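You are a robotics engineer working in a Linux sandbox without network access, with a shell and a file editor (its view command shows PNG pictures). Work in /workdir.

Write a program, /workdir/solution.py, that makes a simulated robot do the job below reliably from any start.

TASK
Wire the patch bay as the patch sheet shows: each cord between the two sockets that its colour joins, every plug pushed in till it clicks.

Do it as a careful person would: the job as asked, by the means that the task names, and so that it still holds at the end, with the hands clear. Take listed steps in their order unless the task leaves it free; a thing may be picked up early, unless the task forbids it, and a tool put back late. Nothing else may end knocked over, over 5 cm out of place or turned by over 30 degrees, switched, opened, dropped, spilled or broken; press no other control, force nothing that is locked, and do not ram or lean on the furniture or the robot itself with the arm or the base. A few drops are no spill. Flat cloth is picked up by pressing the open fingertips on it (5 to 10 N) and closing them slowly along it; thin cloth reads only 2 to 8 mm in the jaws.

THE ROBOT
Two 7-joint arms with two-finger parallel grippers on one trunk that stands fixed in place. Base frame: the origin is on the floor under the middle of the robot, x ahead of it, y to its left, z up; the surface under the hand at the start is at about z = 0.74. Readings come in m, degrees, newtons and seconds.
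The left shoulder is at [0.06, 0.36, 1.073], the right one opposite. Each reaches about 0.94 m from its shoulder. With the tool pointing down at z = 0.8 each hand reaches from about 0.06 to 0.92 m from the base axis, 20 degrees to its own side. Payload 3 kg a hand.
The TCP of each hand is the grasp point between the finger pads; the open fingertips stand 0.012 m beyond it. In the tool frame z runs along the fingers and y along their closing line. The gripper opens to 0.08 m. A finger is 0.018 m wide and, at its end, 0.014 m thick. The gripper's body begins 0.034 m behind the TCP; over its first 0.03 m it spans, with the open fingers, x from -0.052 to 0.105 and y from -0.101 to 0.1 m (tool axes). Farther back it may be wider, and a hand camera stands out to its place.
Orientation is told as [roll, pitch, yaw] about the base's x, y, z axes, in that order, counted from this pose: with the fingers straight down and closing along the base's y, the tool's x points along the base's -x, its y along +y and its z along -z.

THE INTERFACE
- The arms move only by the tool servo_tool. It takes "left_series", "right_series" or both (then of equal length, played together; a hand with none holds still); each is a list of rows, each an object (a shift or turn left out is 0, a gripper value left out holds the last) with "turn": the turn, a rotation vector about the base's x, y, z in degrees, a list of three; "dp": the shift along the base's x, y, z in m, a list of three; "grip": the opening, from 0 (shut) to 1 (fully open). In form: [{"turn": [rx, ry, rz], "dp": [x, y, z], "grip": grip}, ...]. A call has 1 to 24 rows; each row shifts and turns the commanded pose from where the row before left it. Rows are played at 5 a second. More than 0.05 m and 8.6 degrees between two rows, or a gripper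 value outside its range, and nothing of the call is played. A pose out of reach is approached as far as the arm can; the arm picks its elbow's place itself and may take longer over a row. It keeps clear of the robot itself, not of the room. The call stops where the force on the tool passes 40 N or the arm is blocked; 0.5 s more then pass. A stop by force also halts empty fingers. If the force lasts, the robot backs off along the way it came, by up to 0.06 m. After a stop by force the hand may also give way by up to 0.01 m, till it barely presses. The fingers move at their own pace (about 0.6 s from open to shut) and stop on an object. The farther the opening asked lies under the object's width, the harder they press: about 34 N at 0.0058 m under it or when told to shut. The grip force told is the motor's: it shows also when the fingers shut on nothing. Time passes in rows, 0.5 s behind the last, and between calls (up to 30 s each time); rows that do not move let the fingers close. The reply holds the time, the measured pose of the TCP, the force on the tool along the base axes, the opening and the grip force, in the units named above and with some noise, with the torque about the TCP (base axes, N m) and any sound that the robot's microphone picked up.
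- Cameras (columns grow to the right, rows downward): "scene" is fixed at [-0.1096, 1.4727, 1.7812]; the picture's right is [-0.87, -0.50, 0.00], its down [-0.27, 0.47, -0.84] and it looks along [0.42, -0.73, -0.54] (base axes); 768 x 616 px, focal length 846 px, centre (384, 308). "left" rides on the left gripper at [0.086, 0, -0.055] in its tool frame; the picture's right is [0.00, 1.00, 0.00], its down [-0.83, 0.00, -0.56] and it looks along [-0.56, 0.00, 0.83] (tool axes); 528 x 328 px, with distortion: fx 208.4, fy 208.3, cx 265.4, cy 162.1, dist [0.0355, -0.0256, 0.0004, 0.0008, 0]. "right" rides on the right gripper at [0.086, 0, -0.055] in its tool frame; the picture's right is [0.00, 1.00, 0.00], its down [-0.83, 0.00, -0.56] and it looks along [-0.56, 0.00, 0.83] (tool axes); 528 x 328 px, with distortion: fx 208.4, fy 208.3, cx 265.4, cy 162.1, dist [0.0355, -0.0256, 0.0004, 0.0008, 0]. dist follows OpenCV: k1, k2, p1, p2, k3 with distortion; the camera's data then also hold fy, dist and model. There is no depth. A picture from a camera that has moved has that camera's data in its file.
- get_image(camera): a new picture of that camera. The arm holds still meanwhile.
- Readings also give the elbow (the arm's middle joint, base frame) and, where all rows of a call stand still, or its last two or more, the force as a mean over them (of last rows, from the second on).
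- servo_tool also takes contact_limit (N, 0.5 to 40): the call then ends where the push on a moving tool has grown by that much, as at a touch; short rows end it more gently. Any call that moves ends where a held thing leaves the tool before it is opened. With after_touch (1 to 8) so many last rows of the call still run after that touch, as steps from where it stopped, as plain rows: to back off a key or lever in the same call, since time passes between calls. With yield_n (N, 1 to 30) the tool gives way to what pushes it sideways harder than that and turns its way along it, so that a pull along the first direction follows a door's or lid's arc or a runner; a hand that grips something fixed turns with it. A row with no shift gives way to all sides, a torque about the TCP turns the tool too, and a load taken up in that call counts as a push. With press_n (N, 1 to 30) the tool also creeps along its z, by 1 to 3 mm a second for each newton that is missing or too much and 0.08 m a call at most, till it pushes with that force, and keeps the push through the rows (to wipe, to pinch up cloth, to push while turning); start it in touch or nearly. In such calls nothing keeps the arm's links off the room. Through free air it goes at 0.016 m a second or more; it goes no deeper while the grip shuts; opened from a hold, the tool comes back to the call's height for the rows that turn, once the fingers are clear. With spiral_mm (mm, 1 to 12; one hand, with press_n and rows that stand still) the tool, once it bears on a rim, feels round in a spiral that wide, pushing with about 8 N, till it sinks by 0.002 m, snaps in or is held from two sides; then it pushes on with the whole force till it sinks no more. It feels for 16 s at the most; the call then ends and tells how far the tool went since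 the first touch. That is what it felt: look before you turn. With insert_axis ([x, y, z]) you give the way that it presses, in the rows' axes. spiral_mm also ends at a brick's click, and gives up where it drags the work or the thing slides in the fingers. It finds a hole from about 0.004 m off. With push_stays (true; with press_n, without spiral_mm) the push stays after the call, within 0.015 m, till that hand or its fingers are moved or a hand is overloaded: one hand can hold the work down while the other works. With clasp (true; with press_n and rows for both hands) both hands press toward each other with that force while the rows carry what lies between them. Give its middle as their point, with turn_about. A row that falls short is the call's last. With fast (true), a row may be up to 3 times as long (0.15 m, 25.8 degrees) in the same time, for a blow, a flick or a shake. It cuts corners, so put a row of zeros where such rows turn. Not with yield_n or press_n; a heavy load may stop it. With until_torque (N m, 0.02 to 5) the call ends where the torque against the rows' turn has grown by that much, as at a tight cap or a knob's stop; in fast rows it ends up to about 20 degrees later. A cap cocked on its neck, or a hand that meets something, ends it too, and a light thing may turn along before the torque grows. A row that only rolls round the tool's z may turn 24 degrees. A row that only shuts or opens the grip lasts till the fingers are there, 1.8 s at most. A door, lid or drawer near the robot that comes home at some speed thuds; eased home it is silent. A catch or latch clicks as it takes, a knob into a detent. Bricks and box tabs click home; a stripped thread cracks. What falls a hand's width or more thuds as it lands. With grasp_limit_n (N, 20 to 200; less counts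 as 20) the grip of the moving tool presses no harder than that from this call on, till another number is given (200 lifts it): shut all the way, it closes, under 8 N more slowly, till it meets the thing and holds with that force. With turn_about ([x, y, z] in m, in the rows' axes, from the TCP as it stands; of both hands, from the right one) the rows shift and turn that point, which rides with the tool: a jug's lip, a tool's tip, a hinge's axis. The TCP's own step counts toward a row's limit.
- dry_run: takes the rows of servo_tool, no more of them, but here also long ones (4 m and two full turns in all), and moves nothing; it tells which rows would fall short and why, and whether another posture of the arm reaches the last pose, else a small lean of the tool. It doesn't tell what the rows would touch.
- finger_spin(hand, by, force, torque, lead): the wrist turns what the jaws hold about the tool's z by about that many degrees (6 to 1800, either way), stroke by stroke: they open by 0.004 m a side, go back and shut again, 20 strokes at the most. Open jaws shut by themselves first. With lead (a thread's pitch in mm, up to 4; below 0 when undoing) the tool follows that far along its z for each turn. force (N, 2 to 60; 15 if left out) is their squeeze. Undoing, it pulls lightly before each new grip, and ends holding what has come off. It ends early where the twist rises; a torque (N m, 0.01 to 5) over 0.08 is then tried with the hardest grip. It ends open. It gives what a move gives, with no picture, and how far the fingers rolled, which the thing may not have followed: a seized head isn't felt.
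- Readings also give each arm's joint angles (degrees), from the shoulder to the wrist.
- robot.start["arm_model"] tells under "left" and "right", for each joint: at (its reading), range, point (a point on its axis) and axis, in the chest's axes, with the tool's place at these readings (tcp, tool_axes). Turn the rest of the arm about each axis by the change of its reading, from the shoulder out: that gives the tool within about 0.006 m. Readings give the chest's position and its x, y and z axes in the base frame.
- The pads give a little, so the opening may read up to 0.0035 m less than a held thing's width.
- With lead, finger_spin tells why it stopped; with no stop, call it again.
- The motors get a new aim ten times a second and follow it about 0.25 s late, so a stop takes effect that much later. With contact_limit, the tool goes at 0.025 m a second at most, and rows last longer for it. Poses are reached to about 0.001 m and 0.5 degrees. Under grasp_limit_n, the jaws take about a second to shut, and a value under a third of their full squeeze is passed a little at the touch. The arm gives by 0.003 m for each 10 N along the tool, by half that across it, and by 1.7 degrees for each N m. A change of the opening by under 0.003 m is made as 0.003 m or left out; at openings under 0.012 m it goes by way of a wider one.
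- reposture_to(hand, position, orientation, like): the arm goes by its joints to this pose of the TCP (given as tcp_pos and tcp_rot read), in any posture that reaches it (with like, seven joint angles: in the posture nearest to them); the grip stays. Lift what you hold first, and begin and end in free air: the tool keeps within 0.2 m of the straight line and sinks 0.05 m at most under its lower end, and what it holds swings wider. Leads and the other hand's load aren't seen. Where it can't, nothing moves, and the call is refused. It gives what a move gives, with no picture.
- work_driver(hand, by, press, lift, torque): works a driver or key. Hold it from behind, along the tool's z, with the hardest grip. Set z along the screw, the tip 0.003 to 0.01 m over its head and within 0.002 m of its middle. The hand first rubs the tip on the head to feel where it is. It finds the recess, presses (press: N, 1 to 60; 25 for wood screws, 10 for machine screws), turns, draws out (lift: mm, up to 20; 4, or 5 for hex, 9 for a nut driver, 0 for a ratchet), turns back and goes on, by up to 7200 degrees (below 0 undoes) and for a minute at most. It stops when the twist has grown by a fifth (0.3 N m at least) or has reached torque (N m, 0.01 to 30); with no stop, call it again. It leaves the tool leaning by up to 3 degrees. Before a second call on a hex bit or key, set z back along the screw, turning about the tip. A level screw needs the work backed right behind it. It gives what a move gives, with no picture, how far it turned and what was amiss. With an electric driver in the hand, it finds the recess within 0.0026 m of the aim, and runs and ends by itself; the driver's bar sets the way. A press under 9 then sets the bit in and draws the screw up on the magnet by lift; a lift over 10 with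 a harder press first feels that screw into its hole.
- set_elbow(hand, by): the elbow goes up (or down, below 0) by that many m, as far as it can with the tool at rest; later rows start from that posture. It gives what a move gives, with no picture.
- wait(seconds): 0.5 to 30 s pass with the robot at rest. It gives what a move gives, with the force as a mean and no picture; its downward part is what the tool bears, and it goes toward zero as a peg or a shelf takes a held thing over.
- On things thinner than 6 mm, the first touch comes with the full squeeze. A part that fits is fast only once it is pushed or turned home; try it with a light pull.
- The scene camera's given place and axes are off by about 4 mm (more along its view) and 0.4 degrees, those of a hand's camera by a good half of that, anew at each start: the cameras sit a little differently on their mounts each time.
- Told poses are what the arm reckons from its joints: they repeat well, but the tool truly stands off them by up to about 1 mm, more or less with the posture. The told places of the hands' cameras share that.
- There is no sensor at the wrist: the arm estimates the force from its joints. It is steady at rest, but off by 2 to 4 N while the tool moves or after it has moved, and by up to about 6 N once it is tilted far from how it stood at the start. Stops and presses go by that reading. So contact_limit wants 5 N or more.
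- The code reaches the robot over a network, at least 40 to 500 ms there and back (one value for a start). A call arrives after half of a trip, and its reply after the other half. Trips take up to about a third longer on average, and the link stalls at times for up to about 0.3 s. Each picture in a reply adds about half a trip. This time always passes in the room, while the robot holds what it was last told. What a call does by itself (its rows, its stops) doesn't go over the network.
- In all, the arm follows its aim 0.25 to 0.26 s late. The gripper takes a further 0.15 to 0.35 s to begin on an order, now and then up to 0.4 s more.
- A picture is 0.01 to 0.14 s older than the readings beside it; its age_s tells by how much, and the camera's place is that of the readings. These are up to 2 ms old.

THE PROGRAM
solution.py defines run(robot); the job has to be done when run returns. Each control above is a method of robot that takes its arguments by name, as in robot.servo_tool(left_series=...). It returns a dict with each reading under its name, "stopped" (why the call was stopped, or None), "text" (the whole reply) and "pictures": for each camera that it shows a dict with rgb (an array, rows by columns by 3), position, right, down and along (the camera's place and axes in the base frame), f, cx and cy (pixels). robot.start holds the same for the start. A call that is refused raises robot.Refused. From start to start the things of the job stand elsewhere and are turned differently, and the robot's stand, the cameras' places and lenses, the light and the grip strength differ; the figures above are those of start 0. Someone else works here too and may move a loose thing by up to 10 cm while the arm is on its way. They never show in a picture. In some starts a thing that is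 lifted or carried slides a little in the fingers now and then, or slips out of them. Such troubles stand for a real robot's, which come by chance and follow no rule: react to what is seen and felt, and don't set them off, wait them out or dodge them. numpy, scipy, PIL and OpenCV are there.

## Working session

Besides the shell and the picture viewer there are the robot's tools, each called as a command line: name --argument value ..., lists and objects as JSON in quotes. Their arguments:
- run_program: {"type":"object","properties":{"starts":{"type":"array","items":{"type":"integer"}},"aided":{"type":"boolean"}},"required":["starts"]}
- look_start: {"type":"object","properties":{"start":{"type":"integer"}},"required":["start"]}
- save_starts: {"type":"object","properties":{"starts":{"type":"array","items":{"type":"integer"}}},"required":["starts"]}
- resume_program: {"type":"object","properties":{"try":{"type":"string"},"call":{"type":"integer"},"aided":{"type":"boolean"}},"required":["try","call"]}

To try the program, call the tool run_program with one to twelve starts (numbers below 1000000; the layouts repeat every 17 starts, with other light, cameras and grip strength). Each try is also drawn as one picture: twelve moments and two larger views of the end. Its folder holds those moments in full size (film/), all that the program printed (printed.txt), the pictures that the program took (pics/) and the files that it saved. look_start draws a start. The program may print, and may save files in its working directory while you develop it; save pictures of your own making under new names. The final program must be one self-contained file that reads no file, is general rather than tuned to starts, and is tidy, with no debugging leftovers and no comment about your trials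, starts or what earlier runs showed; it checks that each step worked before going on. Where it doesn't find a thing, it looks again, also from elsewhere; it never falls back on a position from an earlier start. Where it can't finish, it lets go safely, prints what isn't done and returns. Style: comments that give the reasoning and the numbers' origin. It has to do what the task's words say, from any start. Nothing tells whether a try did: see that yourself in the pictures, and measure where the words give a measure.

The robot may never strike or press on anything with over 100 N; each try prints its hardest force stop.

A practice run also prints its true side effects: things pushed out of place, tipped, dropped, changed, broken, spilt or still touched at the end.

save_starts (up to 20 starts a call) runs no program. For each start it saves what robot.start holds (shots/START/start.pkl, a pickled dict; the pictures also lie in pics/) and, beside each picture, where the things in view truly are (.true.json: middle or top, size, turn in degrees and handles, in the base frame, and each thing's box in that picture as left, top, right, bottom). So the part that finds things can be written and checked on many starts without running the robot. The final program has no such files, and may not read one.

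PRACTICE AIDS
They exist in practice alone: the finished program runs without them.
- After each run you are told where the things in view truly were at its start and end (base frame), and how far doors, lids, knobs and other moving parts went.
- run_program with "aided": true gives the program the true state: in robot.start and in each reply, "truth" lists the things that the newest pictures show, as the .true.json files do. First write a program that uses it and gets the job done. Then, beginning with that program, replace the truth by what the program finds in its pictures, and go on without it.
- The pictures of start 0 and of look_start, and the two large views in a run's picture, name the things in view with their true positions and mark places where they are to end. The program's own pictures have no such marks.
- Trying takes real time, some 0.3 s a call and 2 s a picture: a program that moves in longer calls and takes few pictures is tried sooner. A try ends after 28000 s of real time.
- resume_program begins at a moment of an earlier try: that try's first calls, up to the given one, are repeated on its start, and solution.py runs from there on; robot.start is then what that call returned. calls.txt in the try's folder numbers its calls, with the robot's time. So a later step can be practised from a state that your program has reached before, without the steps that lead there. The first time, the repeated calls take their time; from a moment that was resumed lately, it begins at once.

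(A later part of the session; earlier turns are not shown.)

```bash
cd /workdir && ls && wc -l src/*.py dev/wrap.py && cat src/10_base.py src/50_arm.py
```

```text
dev
old
pics
runs
shots
solution.py
src
start0
v
   68 src/10_base.py
   86 src/20_view.py
  143 src/30_bay.py
   97 src/35_sheet.py
  297 src/40_plug.py
  165 src/50_arm.py
  173 src/60_plan.py
  137 src/70_rig.py
  487 src/80_job.py
   55 dev/wrap.py
 1708 total
import collections
import itertools

import cv2
import numpy as np
from scipy import ndimage, optimize
from scipy.spatial.transform import Rotation

# ---------------------------------------------------------------------------
# Geometry
# ---------------------------------------------------------------------------

UP = np.array([0.0, 0.0, 1.0])
FINGERS_DOWN = np.diag([-1.0, 1.0, -1.0])     # the tool's axes at roll = pitch = yaw = 0
SIDE = {"left": 1, "right": -1}               # sign of y on each hand's own side
OTHER = {"left": "right", "right": "left"}
CAMERA_AT = np.array([0.086, 0.0, -0.055])    # hand camera in the tool frame (data sheet)
CAMERA_ALONG = np.array([-0.56, 0.0, 0.83])
FULL_OPENING = 0.08
TABLE = 0.74


def unit(v):
    v = np.asarray(v, float)
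    return v / np.maximum(np.linalg.norm(v, axis=-1, keepdims=True), 1e-12)


def turn(axis, degrees):
    return Rotation.from_rotvec(unit(axis) * np.radians(degrees)).as_matrix()


def tool_axes(angles):
    """Tool orientation for (yaw, pitch, roll); a positive pitch lifts the camera and leans the hand away from it."""
    return Rotation.from_euler("ZYX", angles, degrees=True).as_matrix() @ FINGERS_DOWN


def wrist_range(hand, yaws):
    """Yaws counted the way that the wrist turns: about 78 +- 165 degrees inward."""
    middle = -78 * SIDE[hand]
    return (np.asarray(yaws, float) - middle + 180) % 360 - 180 + middle


def as_pose(hand, position, axes):
    """[x, y, z, yaw, pitch, roll]"""
    angles = Rotation.from_matrix(axes @ FINGERS_DOWN).as_euler("ZYX", degrees=True)
    angles[..., 0] = wrist_range(hand, angles[..., 0])
    return np.concatenate([position, angles], -1)


def shifted(pose, by):
    return pose + np.concatenate([by, np.zeros_like(by)], -1)


def heading(v):
    return np.degrees(np.arctan2(v[1], v[0]))


def angle_between(a, b):
    return np.degrees(np.arccos(np.clip(np.dot(unit(a), unit(b)), -1, 1)))


def grid(*axes):
    return np.stack(np.meshgrid(*axes, indexing="ij"), -1)


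def tool_pose(reply, hand):
    axes = Rotation.from_euler("xyz", reply[hand + "_tcp_rot"], degrees=True).as_matrix()
    return np.array(reply[hand + "_tcp_pos"], float), axes @ FINGERS_DOWN


# ---------------------------------------------------------------------------
# What the arm can reach, and what the hand would touch
# ---------------------------------------------------------------------------

REST = np.array([0.0, -10.0, 0.0, 135.0, 0.0, 55.0, 0.0])    # joint angles with the hand ahead of its shoulder


class Arm:
    """The arm's joints, worked for many poses at once."""

    def __init__(self, start, hand):
        model, chest = start["arm_model"][hand], np.array(start["chest axes"])
        self.zero = np.array(model["at"])
        self.low, self.high = np.array(model["range"]).T
        self.points = start["chest position"] + np.array(model["point"]) @ chest
        self.joint_axes = unit(np.array(model["axis"]) @ chest)
        self.tcp, self.tool = tool_pose(start, hand)
        _, _, tcp, tool = self.forward(REST[None])
        self.rest_pose = as_pose(hand, tcp[0], tool[0])

    def forward(self, joints):
        rotation, offset = np.tile(np.eye(3), (len(joints), 1, 1)), np.zeros((len(joints), 3))
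        points, axes = [], []
        for point, axis, angle in zip(self.points, self.joint_axes, np.radians(joints - self.zero).T):
            points.append(rotation @ point + offset)
            axes.append(rotation @ axis)
            rotation = rotation @ Rotation.from_rotvec(angle[:, None] * axis).as_matrix()
            offset = points[-1] - rotation @ point
        return np.stack(points, 1), np.stack(axes, 1), rotation @ self.tcp + offset, rotation @ self.tool

    def towards(self, joints, goals, pull=0.0):
        """One step of the least joint motion, as the arm takes it. Returns joint angles, their places and the miss in m."""
        points, axes, tcp, tool = self.forward(joints)
        twist = Rotation.from_matrix(tool_axes(goals[:, 3:]) @ tool.transpose(0, 2, 1)).as_rotvec()
        error = np.c_[goals[:, :3] - tcp, 0.3 * twist]            # a radian counts as 0.3 m
        jacobian = np.concatenate([np.cross(axes, tcp[:, None] - points), 0.3 * axes], 2)
        inverse = jacobian @ np.linalg.inv(jacobian.transpose(0, 2, 1) @ jacobian + 2e-4 * np.eye(6))
        to_rest = pull * np.radians(REST - joints)
        step = to_rest + np.einsum("nji,ni->nj", inverse, error - np.einsum("nj,nji->ni", to_rest, jacobian))
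        return np.clip(joints + np.clip(np.degrees(step), -20, 20), self.low, self.high), points, np.linalg.norm(error, axis=1)

    def postures(self, poses):
        """The plain posture for each pose, reached straight from rest."""
        joints = np.tile(REST, (len(poses), 1))
        for share in np.r_[np.linspace(0, 1, 13)[1:], np.ones(8)]:
            joints, points, miss = self.towards(joints, self.rest_pose + share * (poses - self.rest_pose), 0.1 * (share < 1))
        return joints, points, miss

    def cramp(self, joints):
        """0 for an easy posture, growing near the joints' limits."""
        margin = np.minimum(joints - self.low, self.high - joints)
        margin[:, 3] = np.minimum(margin[:, 3], joints[:, 3] - 35)        # the elbow is straight at 27 degrees
        return (np.maximum(1 - margin / 25, 0) ** 2).sum(1) * 4

    def strain(self, poses):
        """A cost for each pose, infinite where it is out of reach or the wrist's bulk would come down on the bay."""
        joints, points, miss = self.postures(poses)
        cost = self.cramp(joints) + (joints[:, 4] / 100) ** 2
        return np.where((miss < 0.003) & (points[:, 4, 2] > BAY_TOP + 0.085), cost, np.inf)

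    def best_turn(self, joints, here, goal):
        """The pose to pass halfway. Pitched through the line of the forearm, the wrist would bend over backwards, where
        it has only 33 degrees; a swerve in yaw takes it round that line instead."""
        swerves = np.array([0, 20, -20, 40, -40, 60, -60])
        halfway = (here + goal) / 2 + np.outer(swerves, [0, 0, 0, 1, 0, 0])
        joints, worst = np.tile(joints, (len(swerves), 1)), 0
        for goals in np.r_[np.linspace(here, halfway, 16), np.linspace(halfway, goal, 16)]:
            joints, _, miss = self.towards(self.towards(joints, goals)[0], goals)
            worst = np.maximum(worst, self.cramp(joints) + 100 * miss + np.maximum(1 - joints[:, 5] / 12, 0) ** 2)
        return halfway[np.argmin(worst + 5 * (joints[:, 5] < 0) + (swerves / 50) ** 2)]


def box(x, y, z, tilt=0):
    """A part of the hand from its extents in the tool frame; each has its mirror image in y."""
    low, high = np.array([x, y, z]).T
    return (low + high) / 2, (high - low) / 2, turn([0, 1, 0], tilt)


def hand_boxes(opening):
    """The fingertips first. From the data sheet, and from touching the table at several tilts."""
    gap = opening / 2
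    return [box((-0.009, 0.009), (gap, gap + 0.0145), (-0.008, 0.012)),
            box((-0.0095, 0.0095), (gap + 0.005, gap + 0.021), (-0.018, -0.008)),
            box((-0.0105, 0.0105), (gap + 0.008, gap + 0.027), (-0.036, -0.018)),
            box((-0.02, 0.02), (0, 0.102), (-0.1, -0.034)),                       # body
            box((-0.029, 0.029), (0, 0.05), (-0.11, -0.065)),                     # where it thickens to its mount
            box((-0.052, 0), (0, 0.018), (-0.08, -0.043)),                        # the block opposite the camera
            box((0.081, 0.105), (0, 0.013), (-0.078, -0.053), tilt=-34),          # camera
            box((0.02, 0.09), (0, 0.007), (-0.089, -0.079), tilt=-20),            # its bracket
            box((-0.04, 0.04), (0, 0.092), (-0.155, -0.108)),                     # guide handle and cable
            box((-0.046, 0.046), (0, 0.046), (-0.26, -0.1))]                      # wrist


def in_tool(poses, points):
    """Coordinates of every point in the tool frame of every pose."""
    return ((points - poses[:, None, :3]) @ tool_axes(poses[:, 3:])).astype(np.float32)


def distances(local, boxes):
    """Distance of tool-frame points from the nearest of the boxes."""
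    local = np.stack([local[..., 0], np.abs(local[..., 1]), local[..., 2]], -1)
    nearest = np.full(local.shape[:-1], np.inf, np.float32)
    for middle, half, axes in boxes:
        beyond = np.abs((local - middle.astype(np.float32)) @ axes.astype(np.float32)) - half.astype(np.float32)
        np.maximum(beyond, 0, out=beyond)
        np.minimum(nearest, np.einsum("...i,...i", beyond, beyond), out=nearest)
    return np.sqrt(nearest)


def lowest_point(poses, boxes):
    corners = np.concatenate([middle + (grid(*[(-1, 1)] * 3).reshape(-1, 3) * half) @ axes.T
                              for middle, half, axes in boxes])
    corners = np.r_[corners, corners * [1, -1, 1]]
    return poses[:, 2] + (tool_axes(poses[:, 3:])[:, 2] @ corners.T).min(1)


def arch(first, second):
    """Points 0.01 m apart on a cord between two seated plugs: it stands up as half an ellipse, 0.16 m high."""
    angles = np.linspace(0, np.pi, 37)[:, None]
    return (first + second) / 2 + np.cos(angles) * (first - second) / 2 + (SEATED_HEIGHT + 0.16 * np.sin(angles)) * UP


class Room:
    """Rigid things that the hand must keep off, and loose ones that it had better not brush."""

    def __init__(self, bay, sheet, seated, loose=(), cords=()):
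        case = grid(np.linspace(-1, 1, 14), np.linspace(-1, 1, 38), [0]).reshape(-1, 3) * [*BAY_HALF, 0]
        rim = case[(np.abs(case[:, :2]) > BAY_HALF - 1e-4).any(1)]
        face = grid([0], np.linspace(-1, 1, 22) * SHEET_HALF_WIDTH, np.linspace(*SHEET_SPAN, 16)).reshape(-1, 3)
        brackets = [(x, y * (BAY_HALF[1] + 0.01), -0.04) for x in (-0.012, 0.012) for y in (1, -1)]
        gland = [(BAY_HALF[0] + x, -0.135, -0.025) for x in (0.01, 0.03)]         # where the bay's own cable leaves
        parts = [(bay.world(np.r_[case, rim - 0.015 * UP, rim - 0.03 * UP]), 0), (sheet.world(face), 0.012),
                 (bay.world(brackets), 0.012), (bay.world(gland), 0.018)]
        parts += [(bay.socket(s) + np.outer(np.arange(0.005, SEATED_HEIGHT + 0.002, 0.008), UP), BARREL) for s in seated]
        self.rigid = np.concatenate([points for points, _ in parts])
        self.radii = np.concatenate([np.full(len(points), radius) for points, radius in parts])
        self.arches = np.concatenate([np.zeros((0, 3))] + [arch(bay.socket(a), bay.socket(b)) for a, b in
                                                           itertools.combinations(seated, 2) if seated[a] == seated[b]])
        self.bay, self.loose, self.cords = bay, loose, dict(cords)

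    def clearance(self, poses, opening):
        """Least distance of the hand from anything rigid; the fingertips may go down to the table."""
        boxes = hand_boxes(opening)
        near = np.linalg.norm(self.rigid - poses[:, :3].mean(0), axis=1) < 0.3 + np.ptp(poses[:, :3], axis=0).max()
        gaps = distances(in_tool(poses, self.rigid[near]), boxes) - self.radii[near]
        return np.minimum(gaps.min(1, initial=1), lowest_point(poses, boxes[1:]) - TABLE)

    def brushing(self, poses, opening, besides=None):
        """A cost for the cords and loose plugs that the hand would push aside."""
        boxes = hand_boxes(opening)
        # An arch gives way easily at its top, less so just over a plug.
        depth = np.maximum(1 - distances(in_tool(poses, self.arches), boxes) / 0.01, 0)
        cost = depth @ (0.015 / (self.arches[:, 2] - BAY_TOP - SEATED_HEIGHT + 0.02))
        soft = np.concatenate([np.zeros((0, 3)), *self.cords.values()])
        soft = soft[np.linalg.norm(soft - poses[:, :3].mean(0), axis=1) < 0.25]
        if besides:
            soft = soft[off_axis(soft, besides) > 0.012]
        cost += 0.3 * np.sqrt((distances(in_tool(poses, soft), boxes) < 0.003).sum(1))
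        for plug in self.loose:
            if not besides or np.linalg.norm(plug.middle - besides.middle) > 0.008:
                gaps = distances(in_tool(poses, plug.at(np.linspace(HEEL, TIP, 9))), boxes)
                cost += np.maximum(np.r_[[BARREL] * 5, [PIN] * 4] + 0.003 - gaps, 0).max(1) / 0.002
        return cost
```

```bash
cd /workdir && cat src/60_plan.py src/70_rig.py
```

```text
# ---------------------------------------------------------------------------
# Planning grasps and insertions
# ---------------------------------------------------------------------------
# A plug is held at a slant between the fingertips, so that its cord passes the palm. Stood upright over a socket,
# the hand then leans by that same slant. It is counted negative where the cord leaves on the camera's side; only
# then is the camera uppermost at the socket, and clear of the bay.

GOOD_SLANTS = (-58, -66, -74)                 # under 56 the camera would touch the table, over 76 the hand the bay
SLANTS = (*GOOD_SLANTS, -90, 50, 70, 90, 110)  # the others serve only to lift the cord
STEEP_SLANT = -46             # taken once a socket has the pin, where the hand would come too close
LEAN = {BACK: 105, FRONT: 0}  # which way a hand leans at a socket: out along the row, or towards the robot
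GRIP_AT = -0.011              # far back on the barrel, which keeps the hand high over the bay
OPENINGS = (0.028, 0.021)     # round a 0.014 barrel; the narrow one fits between close neighbours
DETENT = 0.01                 # how far short of home a pin meets the socket's spring
HOVER = PIN_LENGTH + 0.01     # over its seat, a plug's tip clears the bay and a cord that lies on it
STAND_OFF = 0.055             # where the last look is taken before the fingers go down


class Plan:
    def __init__(self, hand, pose, cost, **details):
        self.hand, self.pose, self.cost = hand, pose, cost
        self.__dict__.update(details)


def cheapest(plans):
    return min((p for p in plans if p and np.isfinite(p.cost)), key=lambda p: p.cost, default=None)


def tightness(clearance):
    return np.where(clearance < 0.002, np.inf, (np.maximum(0.014 - clearance, 0) / 0.008) ** 2)


def in_hand(pose, plug):
    axes = tool_axes(pose[3:])
    return Plug(plug.colour, (plug.middle - pose[:3]) @ axes, plug.pin @ axes)


def slant_of(held):
    return np.degrees(np.arctan2(held.pin[0], held.pin[2]))


def holding(held, middles, yaws):
    """Hand poses that stand the held plug upright with its middle at the given places."""
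    angles = np.stack([yaws, np.full(np.shape(yaws), -slant_of(held)), np.zeros(np.shape(yaws))], -1)
    return np.concatenate([middles - tool_axes(angles) @ held.middle, angles], -1)


def leaning(hand, held, inward):
    """The yaw at which a hand with an upright plug leans `inward` degrees round from the robot towards its own side."""
    return wrist_range(hand, -SIDE[hand] * inward + 180 * (slant_of(held) < 0))


def caught_cords(room, plug, poses, opening):
    """Per pose: how many points of foreign cord lie under or between the fingertips."""
    jaws = [box((-0.012, 0.012), (0, opening / 2 + 0.0145), (-0.012, 0.02))]
    count = np.zeros(len(poses))
    for colour, points in room.cords.items():
        gap = off_axis(points, plug)
        foreign = points[(gap < 0.04) & (gap > (0.012 if colour in (plug.colour, "white") else 0.004))]
        count += (distances(in_tool(poses, foreign), jaws) < 0.001).sum(1)
    return count


def plan_grasps(room, hand, arm, plug):
    """The best grasp at each slant."""
    top = unit(UP - plug.pin[2] * plug.pin + 1e-6)
    outs, axes, slants = [], [], []
    for roll, slant in itertools.product(range(0, 360, 15), SLANTS):
        out = turn(plug.pin, roll) @ top
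        sine, cosine = np.sin(np.radians(abs(slant))), np.cos(np.radians(slant))
        x, z = np.sign(slant) * (sine * plug.pin + cosine * out), cosine * plug.pin - sine * out
        if z[2] < -0.6 and out[2] > -0.2 and abs(np.cross(z, x)[2]) < 0.55:
            outs.append(out), axes.append(np.c_[x, np.cross(z, x), z]), slants.append(slant)
    if not outs:
        return []
    outs, slants = np.array(outs), np.array(slants)
    # Taken square on, the pads lie evenly about the TCP; slanted, they reach further forward.
    on_axis = as_pose(hand, plug.at(np.where(np.abs(slants) < 80, GRIP_AT, -0.003)), np.array(axes))
    plans = []
    for opening in OPENINGS:
        # The fingertips stay 0.7 mm over the table, which leaves the plug's axis up to 9 mm beyond the TCP.
        sunk = TABLE + 0.0007 - lowest_point(on_axis, hand_boxes(opening)[:1])
        offset = np.maximum(sunk / np.maximum(outs[:, 2], 0.05), 0.003)
        poses = shifted(on_axis, offset[:, None] * outs)
        way = [shifted(poses, step * outs) for step in (0, 0.02, STAND_OFF)] + [shifted(poses, STAND_OFF * outs + 0.05 * UP)]
        cost = (tightness(np.min([room.clearance(p, opening) for p in way], 0)) + arm.strain(poses)
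                + room.brushing(poses, opening, plug) + 0.5 * room.brushing(way[2], opening, plug)
                + np.where(offset < 0.0098, np.maximum(offset - 0.0085, 0) / 0.001, np.inf)
                + 0.7 * caught_cords(room, plug, poses, opening) + (poses[:, 5] / 25) ** 2
                + 0.8 * (opening != OPENINGS[0]))
        plans += [Plan(hand, poses[i], cost[i], plug=plug, out=outs[i], opening=opening, slant=slants[i])
                  for i in range(len(poses))]
    return [best for slant in SLANTS if (best := cheapest(p for p in plans if p.slant == slant))]


def plan_hanging_grasp(room, hand, arm, plug, cord, row, slants):
    """The grasp on a hanging plug, which the lightest touch on its wavy cord would push away. The hand comes in
    off-centre, and if need be askew, so that its camera passes beside the cord; closing sets the plug straight.
    The cord has to pass on the side of the other hand, or it would later be led across the camera and hook on it."""
    tilt, side = Rotation.align_vectors([plug.pin], [-UP])[0].as_matrix(), SIDE[hand]
    ways, holds, costs = [], [], []
    for slant, extra, offset, skew in itertools.product(slants, range(-30, 61, 15), (0.008, 0.015, 0.022), (0, 8, 16)):
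        held = ideal_hold(plug.colour, slant)
        axes = tilt @ tool_axes(np.array([leaning(hand, held, LEAN[row] + extra), -slant, 0]))
        out = np.cross(plug.pin, axes[:, 1])
        axes = turn(out, side * skew) @ axes
        level = axes[:, 1] - plug.pin * axes[2, 1] / plug.pin[2]      # the way that a finger pushes the hanging plug
        pose = as_pose(hand, plug.at(GRIP_AT + FIT_SHORT) - axes @ held.at(GRIP_AT) - side * offset * level, axes)
        ways.append([shifted(pose, back * out) for back in (0.075, 0.05, 0.025, 0.0125, 0)])
        holds.append(held)
        costs.append(0.5 * slants[slant] + (extra / 45) ** 2 + (offset / 0.025) ** 2 + (skew / 12) ** 2 + (pose[5] / 25) ** 2)
    poses, shape = np.reshape(ways, (-1, 6)), np.shape(ways)[:2]
    local = in_tool(poses, cord)
    local[..., 1] = np.maximum(side * local[..., 1], 0)
    gaps = distances(local, hand_boxes(FULL_OPENING)[3:]).min(1).reshape(shape).min(1)
    costs = (costs + np.where(gaps < 0.005, np.inf, (np.maximum(0.02 - gaps, 0) / 0.005) ** 2)
             + arm.strain(poses).reshape(shape).mean(1) + tightness(room.clearance(poses, FULL_OPENING).reshape(shape).min(1))
             + room.brushing(poses, FULL_OPENING).reshape(shape).max(1))
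    return cheapest(Plan(hand, way[-1], cost, start=way[0], held=held, gap=gap) for way, held, cost, gap in zip(ways, holds, costs, gaps))


def ideal_hold(colour, slant):
    """A plug in the tool frame, its axis 0.004 m beyond the TCP, where the pads have most of its barrel."""
    sine, cosine = np.sin(np.radians(slant)), np.cos(np.radians(slant))
    pin = np.array([sine, 0, cosine])
    return Plug(colour, -GRIP_AT * pin + 0.004 * np.array([cosine, 0, -sine]), pin)


def plan_insertion(room, hand, arm, held, socket):
    """The hand's best pose with the held plug seated, and whether it has to take a steeper hold halfway."""
    if not GOOD_SLANTS[-1] - 5 < slant_of(held) < 0:
        return None
    extras = np.arange(-45, 61, 7.5)
    yaws = leaning(hand, held, LEAN[socket[0]] + extras)
    seat = room.bay.socket(socket) + SHOULDER * UP
    poses = holding(held, seat, yaws)
    above = shifted(poses, HOVER * UP)
    cost = (arm.strain(np.r_[poses, above]).reshape(2, -1).mean(0) + (extras / 40) ** 2
            + room.brushing(poses, OPENINGS[1]) + 0.5 * room.brushing(above, OPENINGS[1]))
    hovering, seated, halfway, steep = (room.clearance(p, OPENINGS[1]) for p in (
        above, poses, shifted(poses, DETENT * UP), holding(ideal_hold(held.colour, STEEP_SLANT), seat, yaws)))
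    costs = {False: cost + tightness(np.minimum(hovering, seated)),
             True: cost + tightness(np.min([hovering, halfway, steep], 0)) + 1}
    plan = cheapest(Plan(hand, pose, c, socket=socket, regrip=regrip) for regrip in costs for pose, c in zip(poses, costs[regrip]))
    if plan:
        plan.way_in = plan_way_in(room, arm, plan.pose)
    return plan


def lean_of(pose):
    """The level direction from a socket to the hand that holds a plug upright over it."""
    return unit(tool_axes(pose[3:])[:, 2] * [-1, -1, 0])


def plan_way_in(room, arm, seated):
    """The pose from which the hand comes level to a socket, on the side that it leans to, which is free of plugs.
    From there it pushes the other cords aside; from above it would press them down over the socket."""
    lean = lean_of(seated)
    aside = unit([min(lean[0], 0), lean[1], 0])               # not backwards: reach is short there, and the sheet near
    poses = shifted(seated, HOVER * UP + np.outer(np.arange(0.04, 0.15, 0.02), aside))
    good = np.cumprod(np.isfinite(arm.strain(poses)) & (room.clearance(poses, OPENINGS[1]) > 0.005))
    # An arch may lean 0.08 m out of the plane of its plugs.
    near = distances(in_tool(poses, room.arches), hand_boxes(OPENINGS[1])).min(1, initial=1) < 0.08
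    return poses[min(near.sum(), max(good.sum() - 1, 0))]


def working_order(wiring):
    """[(colour, first socket, second socket)]. A hand needs room on one side of a socket, so the back row is filled
    from the middle outward, and each cord's back plug goes in before its front plug."""
    cords = [(colour, *sorted(ends)) for colour, ends in wiring.items()]
    return sorted(cords, key=lambda cord: (cord[1][0], abs(cord[1][1] - (COLUMNS - 1) / 2), cord[1][1]))


# ---------------------------------------------------------------------------
# Moving
# ---------------------------------------------------------------------------

class Setback(Exception):
    """A step did not work; the job looks again and has another go."""


TOUCH = 10                    # N: safely over the 2 to 6 N by which the force reading drifts
FREE_HEIGHT = 1.03            # TCP height that clears the sheet (1.005) and the cords' arches (1.0)


class Rig:
    """The robot, with its latest reading."""

    def __init__(self, robot):
        self.robot, self.reading = robot, robot.start
        self.arms = {hand: Arm(robot.start, hand) for hand in SIDE}
        self.mounts = {hand: np.zeros(6) for hand in SIDE}
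        self.sounds = ""

    def call(self, control, **arguments):
        self.reading = getattr(self.robot, control)(**arguments)
        self.sounds += str(self.reading.get("heard", ""))
        return self.reading

    def heard(self, sound):
        """Whether that sound has come since it was last asked for."""
        before, self.sounds = self.sounds, self.sounds.replace(sound, "")
        return sound in before

    def pose(self, hand):
        return as_pose(hand, *tool_pose(self.reading, hand))

    def width(self, hand):
        return self.reading[hand + "_gripper_width"]

    def picture(self, hand):
        picture = self.robot.get_image(camera=hand)["pictures"][hand]
        return View(picture, hand, self.reading, self.mounts[hand])

    def series(self, ways, step):
        """Rows that take the hands through their poses together. Yaw, pitch and roll change evenly, so a wrist never
        takes the long way round."""
        series = {hand: [] for hand in ways}
        stops = np.array([[self.pose(hand), *way] for hand, way in ways.items()]).swapaxes(0, 1)
        for here, goal in zip(stops, stops[1:]):
            metres, degrees = (np.linalg.norm(part, axis=1).max() for part in np.hsplit(goal - here, 2))
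            count = int(np.ceil(max(metres / step, degrees / min(300 * step, 7.5), 1)))
            for hand, poses in zip(ways, np.linspace(here, goal, count + 1, axis=1)):
                axes = tool_axes(poses[:, 3:])
                turns = Rotation.from_matrix(axes[1:] @ axes[:-1].transpose(0, 2, 1)).as_rotvec(degrees=True)
                series[hand] += [{"dp": dp.tolist(), "turn": t.tolist()} for dp, t in zip(np.diff(poses[:, :3], axis=0), turns)]
        return series

    def play(self, ways, step=0.04, opening=None, **options):
        """Play {hand: poses}; returns why it was stopped, or None."""
        series = self.series(ways, step)
        for rows in series.values():
            if opening is not None:
                rows[0]["grip"] = opening / FULL_OPENING
        for first in range(0, len(rows), 24):
            part = {hand + "_series": rows[first:first + 24] for hand, rows in series.items()}
            if stopped := self.call("servo_tool", **part, **options)["stopped"]:
                return stopped
        return None

    def servo(self, hand, *way, **options):
        return self.play({hand: way}, **options)

    def miss(self, hand, goal):
        """How far the hand is from a pose, a degree counting as 1 mm (as it does at a held plug's tip)."""
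        here = self.pose(hand)
        turned = Rotation.from_matrix(tool_axes(here[3:]) @ tool_axes(goal[3:]).T).magnitude()
        return max(np.linalg.norm(here[:3] - goal[:3]), np.degrees(turned) / 1000)

    def go(self, ways, within=0.004, **options):
        """Go along ways that ought to be free."""
        stopped = self.play(ways, **options)
        for _ in range(2):
            if not stopped and (short := {h: way[-1:] for h, way in ways.items() if self.miss(h, way[-1]) > within}):
                stopped = self.play(short, step=0.02)
        for hand, way in ways.items():
            if stopped or self.miss(hand, way[-1]) > within + 0.002:
                note("short", hand, self.pose(hand), way[-1], self.reading[hand + "_joint angles"])
                raise Setback(f"the {hand} hand did not arrive ({stopped or 'out of reach'})")

    def move(self, hand, *way, **options):
        self.go({hand: way}, **options)

    def set_opening(self, hand, opening):
        self.call("servo_tool", **{hand + "_series": [{"grip": opening / FULL_OPENING}]})

    def swerve(self, hand, goal):
        """A way through free air that leaves the wrist in a good posture."""
        return [self.arms[hand].best_turn(self.reading[hand + "_joint angles"], self.pose(hand), goal), goal]

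    def rise(self, hand, height):
        """Up to a height, the hand righting itself on the way so that the elbow doesn't fold up."""
        pose = self.pose(hand)
        if pose[2] < height - 0.005:
            self.servo(hand, *self.swerve(hand, np.r_[pose[:2], height, pose[3], np.clip(pose[4], -15, 25), 0]))

    def travel(self, hand, goal, **options):
        """To a pose by way of the free height."""
        self.rise(hand, FREE_HEIGHT)
        if goal[2] < FREE_HEIGHT - 0.005:
            over = np.r_[goal[:2], FREE_HEIGHT, goal[3], np.clip(goal[4], -25, 35), goal[5]]
            return self.move(hand, over, goal, **options)
        return self.move(hand, goal, **options)

    def park(self, hand):
        """An empty hand goes out of the way, and back to the plain posture if its elbow or wrist have crept round."""
        goal = np.array([0.36, 0.55 * SIDE[hand], 1.15, 0, 0, 0])
        if self.miss(hand, goal) < 0.02:
            return
        self.rise(hand, FREE_HEIGHT)
        self.servo(hand, goal, step=0.048)
        joints = self.arms[hand].postures(goal[None])[0][0]
        if np.abs(joints - self.reading[hand + "_joint angles"]).max() > 20:
            try:
                self.call("reposture_to", hand=hand, position=goal[:3].tolist(), orientation=[0, 0, 0], like=joints.tolist())
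            except self.robot.Refused:
                pass                                          # the posture in hand will do, if less well

    def look_from(self, hand, camera, pitch, yaw=0):
        """A picture from a place of the camera; pitched less, and so looking further ahead, if that is out of reach."""
        for tilt in pitch - np.arange(0, 41, 10):
            angles = np.array([yaw, tilt, 0])
            pose = np.r_[camera - tool_axes(angles) @ CAMERA_AT, angles]
            if self.arms[hand].strain(pose[None])[0] < 3:
                break
        self.rise(hand, min(FREE_HEIGHT, pose[2]))
        self.servo(hand, pose, step=0.048, opening=FULL_OPENING)
        return self.picture(hand)
```

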